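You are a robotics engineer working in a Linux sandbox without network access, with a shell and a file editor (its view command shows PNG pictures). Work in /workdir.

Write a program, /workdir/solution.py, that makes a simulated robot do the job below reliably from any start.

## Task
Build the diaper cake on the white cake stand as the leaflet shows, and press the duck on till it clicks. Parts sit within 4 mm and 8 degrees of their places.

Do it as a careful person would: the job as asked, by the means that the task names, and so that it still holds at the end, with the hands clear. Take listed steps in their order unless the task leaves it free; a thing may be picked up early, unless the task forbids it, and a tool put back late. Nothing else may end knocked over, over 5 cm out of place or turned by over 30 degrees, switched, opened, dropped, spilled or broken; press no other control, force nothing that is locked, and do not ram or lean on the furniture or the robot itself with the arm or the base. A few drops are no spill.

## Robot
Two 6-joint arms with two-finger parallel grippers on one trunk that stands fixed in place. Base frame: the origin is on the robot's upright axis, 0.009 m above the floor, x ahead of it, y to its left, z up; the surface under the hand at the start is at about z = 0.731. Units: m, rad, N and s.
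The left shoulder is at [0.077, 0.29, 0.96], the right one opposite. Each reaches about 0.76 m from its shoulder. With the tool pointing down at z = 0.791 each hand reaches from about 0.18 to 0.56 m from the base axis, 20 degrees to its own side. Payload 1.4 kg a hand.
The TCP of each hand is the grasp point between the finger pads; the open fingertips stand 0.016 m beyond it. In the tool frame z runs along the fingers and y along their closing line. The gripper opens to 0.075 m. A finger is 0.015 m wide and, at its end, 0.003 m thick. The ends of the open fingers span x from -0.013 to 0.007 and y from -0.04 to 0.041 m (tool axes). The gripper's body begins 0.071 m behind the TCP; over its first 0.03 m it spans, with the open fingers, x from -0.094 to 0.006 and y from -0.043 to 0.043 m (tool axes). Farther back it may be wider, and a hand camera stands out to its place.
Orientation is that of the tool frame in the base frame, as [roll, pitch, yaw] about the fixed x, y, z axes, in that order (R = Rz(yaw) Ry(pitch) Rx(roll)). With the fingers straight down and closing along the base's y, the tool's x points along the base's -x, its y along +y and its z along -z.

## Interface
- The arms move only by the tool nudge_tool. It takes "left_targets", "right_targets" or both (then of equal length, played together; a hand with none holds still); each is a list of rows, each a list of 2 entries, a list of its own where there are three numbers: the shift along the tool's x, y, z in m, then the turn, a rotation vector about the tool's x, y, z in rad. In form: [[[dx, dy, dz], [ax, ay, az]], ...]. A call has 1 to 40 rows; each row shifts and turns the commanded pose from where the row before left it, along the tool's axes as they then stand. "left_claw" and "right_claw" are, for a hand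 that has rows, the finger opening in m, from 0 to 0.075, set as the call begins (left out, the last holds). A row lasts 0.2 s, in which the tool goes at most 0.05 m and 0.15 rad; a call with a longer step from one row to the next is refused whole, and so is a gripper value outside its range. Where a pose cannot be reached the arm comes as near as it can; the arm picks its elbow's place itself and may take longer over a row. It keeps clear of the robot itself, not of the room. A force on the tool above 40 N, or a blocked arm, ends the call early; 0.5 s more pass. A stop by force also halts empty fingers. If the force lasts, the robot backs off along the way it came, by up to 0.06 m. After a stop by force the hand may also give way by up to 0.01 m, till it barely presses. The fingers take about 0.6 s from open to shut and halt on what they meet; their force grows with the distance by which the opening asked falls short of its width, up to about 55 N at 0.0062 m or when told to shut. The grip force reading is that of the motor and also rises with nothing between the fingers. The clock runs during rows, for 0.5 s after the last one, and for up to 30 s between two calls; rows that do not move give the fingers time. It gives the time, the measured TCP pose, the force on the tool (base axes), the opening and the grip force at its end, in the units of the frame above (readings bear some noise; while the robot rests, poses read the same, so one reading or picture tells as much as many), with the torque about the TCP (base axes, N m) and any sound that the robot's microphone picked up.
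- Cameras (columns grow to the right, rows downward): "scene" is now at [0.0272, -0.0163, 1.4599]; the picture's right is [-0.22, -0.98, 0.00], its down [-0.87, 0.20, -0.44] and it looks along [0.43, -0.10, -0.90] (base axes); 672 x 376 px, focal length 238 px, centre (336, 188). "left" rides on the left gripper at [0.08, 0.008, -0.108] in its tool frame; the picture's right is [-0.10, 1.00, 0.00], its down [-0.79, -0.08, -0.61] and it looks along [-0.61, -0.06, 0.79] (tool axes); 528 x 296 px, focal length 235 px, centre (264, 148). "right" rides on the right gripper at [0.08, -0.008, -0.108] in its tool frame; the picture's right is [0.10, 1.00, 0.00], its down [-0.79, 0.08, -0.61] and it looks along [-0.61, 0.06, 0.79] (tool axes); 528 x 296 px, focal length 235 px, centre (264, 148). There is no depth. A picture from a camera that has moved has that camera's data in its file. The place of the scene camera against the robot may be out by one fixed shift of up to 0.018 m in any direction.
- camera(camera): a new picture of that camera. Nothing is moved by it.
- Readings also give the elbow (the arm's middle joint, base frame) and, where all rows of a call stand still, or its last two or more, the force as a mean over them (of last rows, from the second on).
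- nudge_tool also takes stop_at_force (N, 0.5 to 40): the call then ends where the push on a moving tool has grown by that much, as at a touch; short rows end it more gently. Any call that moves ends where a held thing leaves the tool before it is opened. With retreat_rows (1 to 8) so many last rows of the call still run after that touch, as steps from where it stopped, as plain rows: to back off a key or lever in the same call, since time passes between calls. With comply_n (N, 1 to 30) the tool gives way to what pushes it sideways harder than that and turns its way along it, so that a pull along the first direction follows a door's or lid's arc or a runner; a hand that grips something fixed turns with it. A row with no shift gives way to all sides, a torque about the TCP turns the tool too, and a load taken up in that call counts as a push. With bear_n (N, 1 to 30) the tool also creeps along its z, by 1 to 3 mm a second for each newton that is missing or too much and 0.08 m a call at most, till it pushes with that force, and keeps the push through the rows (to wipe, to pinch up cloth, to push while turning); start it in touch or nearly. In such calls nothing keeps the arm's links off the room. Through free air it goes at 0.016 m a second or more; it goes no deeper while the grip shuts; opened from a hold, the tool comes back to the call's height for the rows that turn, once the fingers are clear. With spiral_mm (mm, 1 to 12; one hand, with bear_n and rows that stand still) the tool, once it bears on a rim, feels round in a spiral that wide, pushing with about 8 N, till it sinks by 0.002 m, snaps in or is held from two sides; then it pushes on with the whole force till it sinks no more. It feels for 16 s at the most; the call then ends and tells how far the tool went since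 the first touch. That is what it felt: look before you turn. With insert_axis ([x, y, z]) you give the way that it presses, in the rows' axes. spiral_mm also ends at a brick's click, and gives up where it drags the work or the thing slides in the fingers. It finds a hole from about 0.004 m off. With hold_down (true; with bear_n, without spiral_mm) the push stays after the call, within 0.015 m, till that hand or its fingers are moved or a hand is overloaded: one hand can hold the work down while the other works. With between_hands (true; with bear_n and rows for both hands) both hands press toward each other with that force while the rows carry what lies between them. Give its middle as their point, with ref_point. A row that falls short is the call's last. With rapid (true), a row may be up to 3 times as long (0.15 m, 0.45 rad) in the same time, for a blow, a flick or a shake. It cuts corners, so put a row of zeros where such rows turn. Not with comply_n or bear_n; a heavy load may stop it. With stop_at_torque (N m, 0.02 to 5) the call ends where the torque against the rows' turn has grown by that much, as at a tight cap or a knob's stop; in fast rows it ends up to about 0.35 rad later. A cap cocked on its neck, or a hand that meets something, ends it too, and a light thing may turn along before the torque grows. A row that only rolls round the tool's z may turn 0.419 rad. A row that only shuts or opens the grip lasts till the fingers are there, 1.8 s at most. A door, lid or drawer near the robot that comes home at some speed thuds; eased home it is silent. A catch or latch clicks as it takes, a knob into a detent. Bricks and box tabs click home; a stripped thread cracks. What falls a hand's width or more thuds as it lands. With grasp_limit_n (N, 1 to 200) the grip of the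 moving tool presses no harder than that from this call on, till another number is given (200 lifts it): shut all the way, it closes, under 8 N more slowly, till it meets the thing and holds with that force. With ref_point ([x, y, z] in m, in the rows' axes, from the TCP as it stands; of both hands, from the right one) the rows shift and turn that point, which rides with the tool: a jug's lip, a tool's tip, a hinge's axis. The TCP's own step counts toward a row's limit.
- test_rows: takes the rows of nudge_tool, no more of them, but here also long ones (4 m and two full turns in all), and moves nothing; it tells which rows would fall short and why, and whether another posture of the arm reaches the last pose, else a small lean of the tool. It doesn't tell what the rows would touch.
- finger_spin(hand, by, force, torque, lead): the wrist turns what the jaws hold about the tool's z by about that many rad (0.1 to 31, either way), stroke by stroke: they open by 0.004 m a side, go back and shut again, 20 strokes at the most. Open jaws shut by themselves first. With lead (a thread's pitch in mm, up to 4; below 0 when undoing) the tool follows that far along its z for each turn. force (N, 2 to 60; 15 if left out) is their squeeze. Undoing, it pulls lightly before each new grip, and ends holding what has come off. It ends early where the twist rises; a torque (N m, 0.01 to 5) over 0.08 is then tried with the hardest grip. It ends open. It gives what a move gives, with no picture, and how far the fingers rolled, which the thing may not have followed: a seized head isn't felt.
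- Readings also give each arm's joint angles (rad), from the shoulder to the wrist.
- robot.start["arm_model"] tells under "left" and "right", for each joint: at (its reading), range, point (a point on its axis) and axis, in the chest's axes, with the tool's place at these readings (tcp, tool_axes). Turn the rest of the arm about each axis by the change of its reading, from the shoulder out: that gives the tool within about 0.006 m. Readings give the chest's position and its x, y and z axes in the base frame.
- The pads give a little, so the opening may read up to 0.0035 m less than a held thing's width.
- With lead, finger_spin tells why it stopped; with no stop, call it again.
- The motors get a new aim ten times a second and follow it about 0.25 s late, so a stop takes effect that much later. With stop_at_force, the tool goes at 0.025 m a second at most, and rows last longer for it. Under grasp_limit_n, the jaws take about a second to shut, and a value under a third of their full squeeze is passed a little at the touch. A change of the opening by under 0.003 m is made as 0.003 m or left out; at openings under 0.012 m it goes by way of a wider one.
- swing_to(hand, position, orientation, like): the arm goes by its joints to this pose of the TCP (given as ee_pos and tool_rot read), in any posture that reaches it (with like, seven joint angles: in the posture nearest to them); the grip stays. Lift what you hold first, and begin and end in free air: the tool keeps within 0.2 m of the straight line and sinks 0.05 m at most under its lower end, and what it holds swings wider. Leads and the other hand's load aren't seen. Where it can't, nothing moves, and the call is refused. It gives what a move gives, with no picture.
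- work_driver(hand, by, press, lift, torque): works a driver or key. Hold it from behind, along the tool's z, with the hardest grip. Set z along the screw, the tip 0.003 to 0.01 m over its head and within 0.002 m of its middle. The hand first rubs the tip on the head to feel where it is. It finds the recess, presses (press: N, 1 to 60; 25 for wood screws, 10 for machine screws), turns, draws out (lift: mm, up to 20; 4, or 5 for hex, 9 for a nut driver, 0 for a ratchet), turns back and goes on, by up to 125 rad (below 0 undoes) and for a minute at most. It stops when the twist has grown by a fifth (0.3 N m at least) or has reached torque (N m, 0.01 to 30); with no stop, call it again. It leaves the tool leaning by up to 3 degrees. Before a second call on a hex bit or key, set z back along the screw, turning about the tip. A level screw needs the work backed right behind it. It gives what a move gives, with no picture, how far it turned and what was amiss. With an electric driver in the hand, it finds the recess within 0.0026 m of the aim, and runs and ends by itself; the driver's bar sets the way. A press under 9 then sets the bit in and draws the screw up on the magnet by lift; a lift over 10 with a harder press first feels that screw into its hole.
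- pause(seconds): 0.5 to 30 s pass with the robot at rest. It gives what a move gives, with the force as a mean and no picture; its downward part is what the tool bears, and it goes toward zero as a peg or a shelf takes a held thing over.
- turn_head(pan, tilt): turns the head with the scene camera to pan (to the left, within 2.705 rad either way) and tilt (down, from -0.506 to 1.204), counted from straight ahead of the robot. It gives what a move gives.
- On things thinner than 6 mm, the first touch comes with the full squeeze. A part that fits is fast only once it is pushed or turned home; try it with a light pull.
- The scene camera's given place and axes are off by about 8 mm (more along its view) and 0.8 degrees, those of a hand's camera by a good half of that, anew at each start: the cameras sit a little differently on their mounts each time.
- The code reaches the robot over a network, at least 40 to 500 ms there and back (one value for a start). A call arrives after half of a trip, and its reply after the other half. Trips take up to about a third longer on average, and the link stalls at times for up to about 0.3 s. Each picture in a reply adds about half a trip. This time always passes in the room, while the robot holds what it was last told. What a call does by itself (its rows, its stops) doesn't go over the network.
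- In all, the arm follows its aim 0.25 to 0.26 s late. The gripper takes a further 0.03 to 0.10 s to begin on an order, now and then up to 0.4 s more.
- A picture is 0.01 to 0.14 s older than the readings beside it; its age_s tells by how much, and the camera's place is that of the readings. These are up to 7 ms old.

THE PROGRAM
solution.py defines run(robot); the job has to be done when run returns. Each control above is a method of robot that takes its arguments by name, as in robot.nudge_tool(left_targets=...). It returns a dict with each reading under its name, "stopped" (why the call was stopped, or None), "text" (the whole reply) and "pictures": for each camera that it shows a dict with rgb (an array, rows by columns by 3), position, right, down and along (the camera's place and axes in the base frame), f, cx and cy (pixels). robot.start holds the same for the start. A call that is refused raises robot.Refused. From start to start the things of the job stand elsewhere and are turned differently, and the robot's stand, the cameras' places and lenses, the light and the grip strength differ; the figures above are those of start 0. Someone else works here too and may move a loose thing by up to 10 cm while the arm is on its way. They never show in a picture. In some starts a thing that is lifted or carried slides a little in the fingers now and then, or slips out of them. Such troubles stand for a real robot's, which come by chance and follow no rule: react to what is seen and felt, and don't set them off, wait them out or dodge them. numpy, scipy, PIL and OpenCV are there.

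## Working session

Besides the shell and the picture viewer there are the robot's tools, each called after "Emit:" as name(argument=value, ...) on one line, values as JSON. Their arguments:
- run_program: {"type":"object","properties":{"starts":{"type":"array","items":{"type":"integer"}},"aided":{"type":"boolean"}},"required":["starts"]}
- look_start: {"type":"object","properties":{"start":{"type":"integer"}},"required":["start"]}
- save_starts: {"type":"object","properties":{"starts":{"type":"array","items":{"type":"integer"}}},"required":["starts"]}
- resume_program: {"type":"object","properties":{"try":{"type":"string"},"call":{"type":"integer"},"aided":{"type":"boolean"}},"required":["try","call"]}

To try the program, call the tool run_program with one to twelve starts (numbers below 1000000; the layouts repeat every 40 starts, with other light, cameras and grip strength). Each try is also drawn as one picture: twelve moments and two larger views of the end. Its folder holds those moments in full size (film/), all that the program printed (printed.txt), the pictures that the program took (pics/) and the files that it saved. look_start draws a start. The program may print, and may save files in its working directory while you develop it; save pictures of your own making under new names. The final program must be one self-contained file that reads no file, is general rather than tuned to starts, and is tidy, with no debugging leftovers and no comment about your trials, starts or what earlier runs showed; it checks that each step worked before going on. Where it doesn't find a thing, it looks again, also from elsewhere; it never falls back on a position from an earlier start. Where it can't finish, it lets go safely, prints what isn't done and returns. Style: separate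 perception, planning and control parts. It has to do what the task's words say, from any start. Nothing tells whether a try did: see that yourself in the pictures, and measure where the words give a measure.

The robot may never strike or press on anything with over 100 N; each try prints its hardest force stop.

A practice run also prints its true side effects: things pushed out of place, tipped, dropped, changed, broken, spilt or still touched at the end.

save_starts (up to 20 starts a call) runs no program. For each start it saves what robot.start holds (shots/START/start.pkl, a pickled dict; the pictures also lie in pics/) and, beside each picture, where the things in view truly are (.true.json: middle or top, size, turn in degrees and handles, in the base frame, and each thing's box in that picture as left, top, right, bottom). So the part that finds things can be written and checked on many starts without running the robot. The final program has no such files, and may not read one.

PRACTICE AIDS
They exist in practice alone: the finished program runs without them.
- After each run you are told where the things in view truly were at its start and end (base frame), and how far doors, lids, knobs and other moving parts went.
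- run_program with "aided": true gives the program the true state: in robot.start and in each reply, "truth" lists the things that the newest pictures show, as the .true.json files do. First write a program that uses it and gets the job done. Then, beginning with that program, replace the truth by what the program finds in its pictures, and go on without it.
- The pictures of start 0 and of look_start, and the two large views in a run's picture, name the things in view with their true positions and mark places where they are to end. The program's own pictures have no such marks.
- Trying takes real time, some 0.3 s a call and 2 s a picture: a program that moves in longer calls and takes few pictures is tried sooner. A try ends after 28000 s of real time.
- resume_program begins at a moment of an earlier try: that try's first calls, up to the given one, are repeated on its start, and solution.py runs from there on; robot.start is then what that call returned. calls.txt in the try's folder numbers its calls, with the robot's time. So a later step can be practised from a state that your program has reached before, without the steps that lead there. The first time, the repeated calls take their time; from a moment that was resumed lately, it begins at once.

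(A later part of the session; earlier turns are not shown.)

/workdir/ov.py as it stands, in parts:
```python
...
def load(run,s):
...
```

View /workdir/v/a.png

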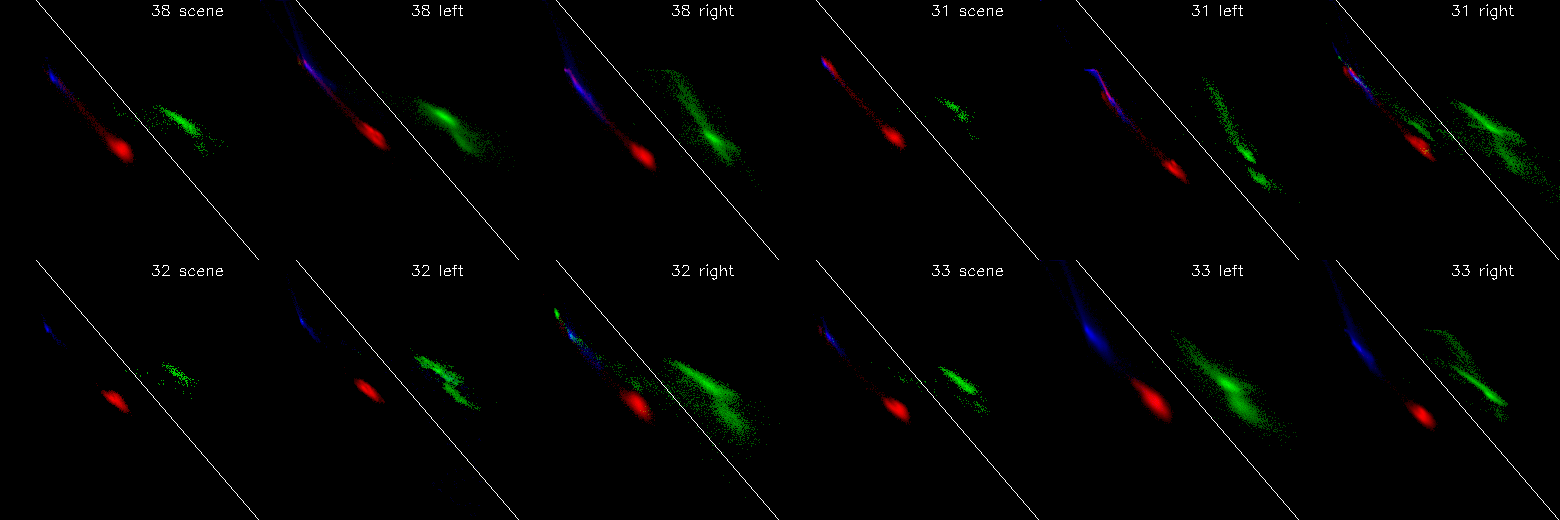

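```bash
cd /workdir && grep -h "grip (0" runs/01[34]_*/trace.txt | awk '{print $4,$5,$6}' | sort | uniq -c | tr '\n' ';'; grep -h '!!' runs/01[34]_*/trace.txt | cut -c1-260; python - <<'E'
import pickle
log,_=pickle.load(open('runs/014_start38/log.pkl','rb'))
print(log[0][2]['left_finger_gap']);print(log[100-2][2]['text'])
E
```

```text
      1 15) 0.0386 10.4;      1 15) 0.0389 12.9;      1 15) 0.039 11.1;      1 15) 0.039 11.2;      3 15) 0.039 11.6;      1 15) 0.039 12.3;      1 15) 0.039 9.1;      1 15) 0.0392 10.1;      1 15) 0.0392 11.1;      1 15) 0.0392 11.7;      1 15) 0.0392 12.0;      1 15) 0.0392 12.7;      1 15) 0.0392 12.9;      1 15) 0.0392 13.0;      1 15) 0.0392 13.2;      1 15) 0.0394 14.8;      1 15) 0.0395 11.6;      1 15) 0.0395 11.7;      1 15) 0.0395 11.9;      1 15) 0.0395 13.4;      1 15) 0.0409 14.3;      2 15) 0.0412 13.6;      1 15) 0.0412 14.0;      1 20) 0.0499 16.9;      1 20) 0.0518 16.4;      1 20) 0.0518 18.8;      1 25) 0.0028 24.2;      1 25) 0.0029 27.2;      1 25) 0.0031 26.7;      1 25) 0.0032 28.2;      1 25) 0.0034 26.0;1    !! {"left joints allow a turn about the tool's z of": [2.094, -2.094]}
3    !! {"left joints allow a turn about the tool's z of": [2.094, -2.094]}
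5    !! {"left joints allow a turn about the tool's z of": [2.269, -2.269]}
6    !! {"right joints allow a turn about the tool's z of": [2.094, -2.094]}
8    !! {"right joints allow a turn about the tool's z of": [2.094, -2.094]}
10    !! {"right joints allow a turn about the tool's z of": [2.269, -2.269]}
12    !! {"left joints allow a turn about the tool's z of": [2.094, -2.094]}
14    !! {"left joints allow a turn about the tool's z of": [0.873, -3.316]}
16    !! {"left joints allow a turn about the tool's z of": [2.269, -2.269]}
17    !! {"right joints allow a turn about the tool's z of": [2.094, -2.094]}
19    !! {"right joints allow a turn about the tool's z of": [3.316, -0.873]}
21    !! {"right joints allow a turn about the tool's z of": [2.269, -2.269]}
23    !! {"left joints allow a turn about the tool's z of": [2.967, -1.222]}
26    !! {"left joints allow a turn about the tool's z of": [2.967, -1.222]}
27    !! {"left joints allow a turn about the tool's z of": [2.967, -1.222]}
28    !! {"left joints allow a turn about the tool's z of": [2.967, -1.222]}
29    !! {"left joints allow a turn about the tool's z of": [2.967, -1.222]}
30    !! {"left joints allow a turn about the tool's z of": [2.967, -1.222]}
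32    !! {"left joints allow a turn about the tool's z of": [1.396, -2.618]}
33    !! {"right joints allow a turn about the tool's z of": [3.491, -0.698]}
36    !! {"left joints allow a turn about the tool's z of": [1.571, -2.618]}
39    !! {"left joints allow a turn about the tool's z of": [1.571, -2.618]}
40    !! {"left joints allow a turn about the tool's z of": [1.571, -2.618]}
41    !! {"left joints allow a turn about the tool's z of": [1.571, -2.618]}
42    !! {"left joints allow a turn about the tool's z of": [1.571, -2.618]}
43    !! {"left joints allow a turn about the tool's z of": [1.571, -2.618]}
44    !! {"left joints allow a turn about the tool's z of": [1.571, -2.618]}
45    !! {"left joints allow a turn about the tool's z of": [1.571, -2.618]}
46    !! {"left joints allow a turn about the tool's z of": [1.571, -2.618]}
47    !! {"left joints allow a turn about the tool's z of": [1.396, -2.618]}
50    !! {"left joints allow a turn about the tool's z of": [2.269, -2.269]}
51    !! {"right joints allow a turn about the tool's z of": [1.92, -2.094]}
54    !! {"right joints allow a turn about the tool's z of": [1.92, -2.094]}
55    !! {"right joints allow a turn about the tool's z of": [1.92, -2.094]}
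56    !! {"right joints allow a turn about the tool's z of": [1.92, -2.094]}
57    !! {"right joints allow a turn about the tool's z of": [1.92, -2.094]}
58    !! {"right joints allow a turn about the tool's z of": [1.92, -2.094]}
59    !! {"right joints allow a turn about the tool's z of": [1.92, -2.094]}
61    !! {"right joints allow a turn about the tool's z of": [2.793, -1.222]}
62    !! {"left joints allow a turn about the tool's z of": [1.745, -2.443]}
65    !! {"right joints allow a turn about the tool's z of": [2.793, -1.396]}
68    !! {"right joints allow a turn about the tool's z of": [2.793, -1.396]}
69    !! {"right joints allow a turn about the tool's z of": [2.793, -1.396]}
70    !! {"right joints allow a turn about the tool's z of": [2.793, -1.396]}
71    !! {"right joints allow a turn about the tool's z of": [2.793, -1.396]}
72    !! {"right joints allow a turn about the tool's z of": [2.793, -1.396]}
73    !! {"right joints allow a turn about the tool's z of": [2.793, -1.396]}
76    !! {"right joints allow a turn about the tool's z of": [2.269, -2.269]}
77    !! {"left joints allow a turn about the tool's z of": [1.047, -2.269]}
80    !! {"left joints allow a turn about the tool's z of": [1.745, -2.269]}
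81    !! {"left joints allow a turn about the tool's z of": [0.873, -2.269]}
82    !! {"left joints allow a turn about the tool's z of": [0.873, -2.269]}
83    !! {"left joints allow a turn about the tool's z of": [1.396, -2.269]}
84    !! {"left joints allow a turn about the tool's z of": [1.745, -2.269]}
86    !! {"left joints allow a turn about the tool's z of": [0.524, -0.175]}
87    !! {"right joints allow a turn about the tool's z of": [2.269, -1.745]}
90    !! {"left joints allow a turn about the tool's z of": [0.524, -0.524]}
93    !! {"left joints allow a turn about the tool's z of": [0.524, -0.524]}
94    !! {"left joints allow a turn about the tool's z of": [0.524, -0.524]}
95    !! {"left joints allow a turn about the tool's z of": [0.524, -0.524]}
96    !! {"left joints allow a turn about the tool's z of": [0.524, -0.524]}
97    !! {"left joints allow a turn about the tool's z of": [0.524, -0.698]}
98    !! {"left joints allow a turn about the tool's z of": [0.524, -0.698]}
99    !! {"left joints allow a turn about the tool's z of": [0.524, -0.698]}
100    !! {"left joints allow a turn about the tool's z of": [0.349, -0.349]}
103    !! {"right joints allow a turn about the tool's z of": [2.269, -2.269]}
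104    !! {"left joints allow a turn about the tool's z of": [2.269, -1.745]}
107    !! {"left joints allow a turn about the tool's z of": [2.269, -1.745]}
108    !! {"left joints allow a turn about the tool's z of": [2.269, -1.745]}
109    !! {"left joints allow a turn about the tool's z of": [2.269, -1.745]}
110    !! {"left joints allow a turn about the tool's z of": [2.269, -1.745]}
111    !! {"left joints allow a turn about the tool's z of": [2.269, -1.745]}
113    !! {"left joints allow a turn about the tool's z of": [1.222, -2.793]}
114    !! {"left joints allow a turn about the tool's z of": [1.222, -2.793]}
115    !! {"right joints allow a turn about the tool's z of": [2.618, -1.571]}
118    !! {"left joints allow a turn about the tool's z of": [1.222, -2.793]}
121    !! {"left joints allow a turn about the tool's z of": [1.222, -2.793]}
122    !! {"left joints allow a turn about the tool's z of": [1.222, -2.793]}
123    !! {"left joints allow a turn about the tool's z of": [1.222, -2.793]}
124    !! {"left joints allow a turn about the tool's z of": [1.222, -2.793]}
125    !! {"left joints allow a turn about the tool's z of": [1.222, -2.793]}
126    !! {"left joints allow a turn about the tool's z of": [1.222, -2.967]}
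129    !! {"right joints allow a turn about the tool's z of": [2.269, -2.269]}
130    !! {"left joints allow a turn about the tool's z of": [2.618, -1.571]}
133    !! {"left joints allow a turn about the tool's z of": [2.443, -1.571]}
134    !! {"left joints allow a turn about the tool's z of": [2.443, -1.571]}
135    !! {"left joints allow a turn about the tool's z of": [2.443, -1.571]}
136    !! {"left joints allow a turn about the tool's z of": [2.443, -1.571]}
137    !! {"left joints allow a turn about the tool's z of": [2.443, -1.571]}
139    !! {"left joints allow a turn about the tool's z of": [1.92, -2.094]}
140    !! {"right joints allow a turn about the tool's z of": [2.793, -1.222]}
143    !! {"left joints allow a turn about the tool's z of": [1.92, -2.094]}
146    !! {"left joints allow a turn about the tool's z of": [1.92, -2.094]}
147    !! {"left joints allow a turn about the tool's z of": [1.92, -2.094]}
148    !! {"left joints allow a turn about the tool's z of": [1.92, -2.094]}
149    !! {"left joints allow a turn about the tool's z of": [1.92, -2.094]}
150    !! {"left joints allow a turn about the tool's z of": [1.92, -2.094]}
151    !! {"left joints allow a turn about the tool's z of": [1.92, -2.094]}
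152    !! {"left joints allow a turn about the tool's z of": [1.92, -2.094]}
155    !! {"left joints allow a turn about the tool's z of": [2.269, -2.094]}
156    !! {"right joints allow a turn about the tool's z of": [1.92, -2.094]}
159    !! {"right joints allow a turn about the tool's z of": [1.92, -2.094]}
160    !! {"right joints allow a turn about the tool's z of": [1.92, -2.094]}
161    !! {"right joints allow a turn about the tool's z of": [2.094, -1.92]}
162    !! {"right joints allow a turn about the tool's z of": [1.92, -1.92]}
163    !! {"right joints allow a turn about the tool's z of": [1.92, -1.92]}
164    !! {"right joints allow a turn about the tool's z of": [2.094, -1.92]}
165    !! {"right joints allow a turn about the tool's z of": [2.094, -1.92]}
166    !! {"right joints allow a turn about the tool's z of": [2.094, -1.92]}
167    !! {"right joints allow a turn about the tool's z of": [2.094, -1.92]}
169    !! {"right joints allow a turn about the tool's z of": [1.92, -2.269]}
170    !! {"left joints allow a turn about the tool's z of": [1.222, -3.142]}
173    !! {"right joints allow a turn about the tool's z of": [1.92, -2.094]}
176    !! {"right joints allow a turn about the tool's z of": [1.92, -2.094]}
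177    !! {"right joints allow a turn about the tool's z of": [1.92, -2.094]}
178    !! {"right joints allow a turn about the tool's z of": [1.92, -2.094]}
179    !! {"right joints allow a turn about the tool's z of": [1.92, -2.094]}
180    !! {"right joints allow a turn about the tool's z of": [1.92, -2.094]}
183    !! {"right joints allow a turn about the tool's z of": [2.269, -2.269]}
184    !! {"left joints allow a turn about the tool's z of": [2.094, -2.094]}
187    !! {"left joints allow a turn about the tool's z of": [2.094, -2.094]}
188    !! {"left joints allow a turn about the tool's z of": [2.094, -2.094]}
189    !! {"left joints allow a turn about the tool's z of": [2.094, -2.094]}
190    !! {"left joints allow a turn about the tool's z of": [2.094, -2.094]}
192    !! {"left joints allow a turn about the tool's z of": [1.047, -0.524]}
193    !! {"left joints allow a turn about the tool's z of": [0.873, -3.316]}
194    !! {"right joints allow a turn about the tool's z of": [2.967, -1.396]}
197    !! {"left joints allow a turn about the tool's z of": [0.698, -3.316]}
200    !! {"left joints allow a turn about the tool's z of": [0.698, -3.316]}
201    !! {"left joints allow a turn about the tool's z of": [0.698, -3.316]}
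202    !! {"left joints allow a turn about the tool's z of": [0.698, -3.316]}
203    !! {"left joints allow a turn about the tool's z of": [0.698, -3.316]}
204    !! {"left joints allow a turn about the tool's z of": [0.873, -3.316]}
205    !! {"left joints allow a turn about the tool's z of": [0.698, -3.316]}
208    !! {"right joints allow a turn about the tool's z of": [2.269, -2.269]}
209    !! {"left joints allow a turn about the tool's z of": [1.571, -2.793]}
212    !! {"left joints allow a turn about the tool's z of": [1.571, -2.618]}
213    !! {"left joints allow a turn about the tool's z of": [1.571, -2.618]}
214    !! {"left joints allow a turn about the tool's z of": [1.571, -2.618]}
215    !! {"left joints allow a turn about the tool's z of": [1.571, -2.618]}
216    !! {"left joints allow a turn about the tool's z of": [1.571, -2.618]}
218    !! {"left joints allow a turn about the tool's z of": [2.269, -1.745]}
219    !! {"left joints allow a turn about the tool's z of": [2.443, -1.571]}
220    !! {"right joints allow a turn about the tool's z of": [3.316, -0.873]}
223    !! {"left joints allow a turn about the tool's z of": [2.443, -1.745]}
226    !! {"left joints allow a turn about the tool's z of": [2.443, -1.571]}
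227    !! {"left joints allow a turn about the tool's z of": [2.443, -1.571]}
228    !! {"left joints allow a turn about the tool's z of": [2.443, -1.571]}
229    !! {"left joints allow a turn about the tool's z of": [2.443, -1.571]}
230    !! {"left joints allow a turn about the tool's z of": [2.443, -1.571]}
233    !! {"left joints allow a turn about the tool's z of": [2.269, -2.269]}
234    !! {"right joints allow a turn about the tool's z of": [0.349, -0.175]}
1    !! {"left joints allow a turn about the tool's z of": [2.094, -2.094]}
3    !! {"left joints allow a turn about the tool's z of": [2.094, -2.094]}
5    !! {"left joints allow a turn about the tool's z of": [2.269, -2.269]}
6    !! {"right joints allow a turn about the tool's z of": [2.094, -2.094]}
8    !! {"right joints allow a turn about the tool's z of": [2.094, -2.094]}
10    !! {"right joints allow a turn about the tool's z of": [2.269, -2.269]}
12    !! {"left joints allow a turn about the tool's z of": [2.094, -2.094]}
14    !! {"left joints allow a turn about the tool's z of": [0.873, -3.316]}
16    !! {"left joints allow a turn about the tool's z of": [2.269, -2.269]}
17    !! {"right joints allow a turn about the tool's z of": [2.094, -2.094]}
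19    !! {"right joints allow a turn about the tool's z of": [3.316, -0.873]}
21    !! {"right joints allow a turn about the tool's z of": [2.269, -2.269]}
23    !! {"left joints allow a turn about the tool's z of": [0.349, -0.524]}
26    !! {"left joints allow a turn about the tool's z of": [0.524, -0.524]}
27    !! {"left joints allow a turn about the tool's z of": [0.524, -0.524]}
28    !! {"left joints allow a turn about the tool's z of": [0.524, -0.524]}
29    !! {"left joints allow a turn about the tool's z of": [0.524, -0.524]}
30    !! {"left joints allow a turn about the tool's z of": [0.524, -0.524]}
31    !! {"left joints allow a turn about the tool's z of": [0.524, -0.524]}
32    !! {"left joints allow a turn about the tool's z of": [0.524, -0.524]}
33    !! {"left joints allow a turn about the tool's z of": [0.524, -0.524]}
35    !! {"left joints allow a turn about the tool's z of": [1.571, -2.618]}
36    !! {"left joints allow a turn about the tool's z of": [0.524, -0.873]}
37    !! {"right joints allow a turn about the tool's z of": [2.793, -1.396]}
40    !! {"left joints allow a turn about the tool's z of": [0.524, -3.665]}
43    !! {"left joints allow a turn about the tool's z of": [0.524, -3.665]}
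44    !! {"left joints allow a turn about the tool's z of": [0.524, -3.665]}
45    !! {"left joints allow a turn about the tool's z of": [0.524, -3.665]}
46    !! {"left joints allow a turn about the tool's z of": [0.524, -3.665]}
47    !! {"left joints allow a turn about the tool's z of": [0.524, -3.665]}
48    !! {"left joints allow a turn about the tool's z of": [0.524, -3.665]}
51    !! {"left joints allow a turn about the tool's z of": [2.269, -2.269]}
52    !! {"right joints allow a turn about the tool's z of": [2.094, -2.094]}
55    !! {"right joints allow a turn about the tool's z of": [2.094, -2.094]}
56    !! {"right joints allow a turn about the tool's z of": [2.094, -2.094]}
57    !! {"right joints allow a turn about the tool's z of": [2.094, -2.094]}
58    !! {"right joints allow a turn about the tool's z of": [2.094, -2.094]}
59    !! {"right joints allow a turn about the tool's z of": [2.094, -2.094]}
61    !! {"right joints allow a turn about the tool's z of": [3.491, -0.698]}
62    !! {"left joints allow a turn about the tool's z of": [1.571, -2.618]}
65    !! {"right joints allow a turn about the tool's z of": [3.491, -0.698]}
68    !! {"right joints allow a turn about the tool's z of": [3.491, -0.698]}
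69    !! {"right joints allow a turn about the tool's z of": [3.491, -0.698]}
70    !! {"right joints allow a turn about the tool's z of": [3.491, -0.698]}
71    !! {"right joints allow a turn about the tool's z of": [3.491, -0.698]}
72    !! {"right joints allow a turn about the tool's z of": [3.491, -0.698]}
75    !! {"right joints allow a turn about the tool's z of": [3.491, -0.698]}
76    !! {"right joints allow a turn about the tool's z of": [3.491, -0.698]}
77    !! {"right joints allow a turn about the tool's z of": [3.491, -0.698]}
78    !! {"right joints allow a turn about the tool's z of": [3.491, -0.698]}
81    !! {"right joints allow a turn about the tool's z of": [3.491, -0.698]}
82    !! {"right joints allow a turn about the tool's z of": [3.491, -0.698]}
83    !! {"right joints allow a turn about the tool's z of": [3.491, -0.698]}
84    !! {"right joints allow a turn about the tool's z of": [3.491, -0.698]}
85    !! {"right joints allow a turn about the tool's z of": [3.491, -0.698]}
88    !! {"right joints allow a turn about the tool's z of": [3.491, -0.698]}
89    !! {"right joints allow a turn about the tool's z of": [3.491, -0.698]}
90    !! {"right joints allow a turn about the tool's z of": [3.491, -0.698]}
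91    !! {"right joints allow a turn about the tool's z of": [3.491, -0.698]}
92    !! {"right joints allow a turn about the tool's z of": [3.491, -0.698]}
93    !! {"right joints allow a turn about the tool's z of": [3.491, -0.698]}
94    !! {"right joints allow a turn about the tool's z of": [3.491, -0.698]}
95    !! {"right joints allow a turn about the tool's z of": [3.491, -0.698]}
96    !! {"right joints allow a turn about the tool's z of": [3.491, -0.698]}
99    !! {"right joints allow a turn about the tool's z of": [3.491, -0.698]}
100    !! {"right joints allow a turn about the tool's z of": [3.491, -0.698]}
101    !! {"right joints allow a turn about the tool's z of": [3.491, -0.698]}
102    !! {"right joints allow a turn about the tool's z of": [3.491, -0.698]}
103    !! {"right joints allow a turn about the tool's z of": [3.491, -0.698]}
65    !! {'stopped': 'stopped in row 5 (right hand): the held thing left the tool; the commanded pose is now the measured one', 'stopped in row 5 (right hand)': 'the held thing left the tool; the commanded pose is now the measured one'}
58    !! {'stopped': 'stopped in row 4 (right hand): the held thing left the tool; the commanded pose is now the measured one', 'stopped in row 4 (right hand)': 'the held thing left the tool; the commanded pose is now the measured one'}
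0.0
time: 205.5
left_ee_pos: [0.4065, 0.0465, 0.935]
left_tool_rot: [3.1, 0.759, 1.993]
left_contact_force: [0.0, 0.8, 1.0]
left_moment: [0.04, 0.05, 0.07]
left_finger_gap: 0.0748
left_grip_force: 0.0
left_joint angles: [0.534, 0.187, 0.0, 1.932, 0.344, 1.199, -0.464]
left_elbow: [0.1189, 0.265, 1.2192]
right_ee_pos: [0.4646, -0.0538, 0.8998]
right_tool_rot: [3.126, 0.799, -2.169]
right_contact_force: [0.0, 0.4, -2.0]
right_moment: [-0.03, 0.0, -0.1]
right_finger_gap: 0.0661
right_grip_force: 0.1
right_joint angles: [0.449, 0.375, 0.0, 1.855, 0.19, 1.19, -0.384]
right_elbow: [0.165, -0.2487, 1.206]
right joints allow a turn about the tool's z of: [2.443, -1.571]
chest position: [0.0001, -0.0001, 0.9602]
chest axes: [[1.0, 0.0, 0.0], [0.0, 1.0, 0.0], [0.0, 0.0, 1.0]]
head pan, tilt: [0.044, 1.028]
```

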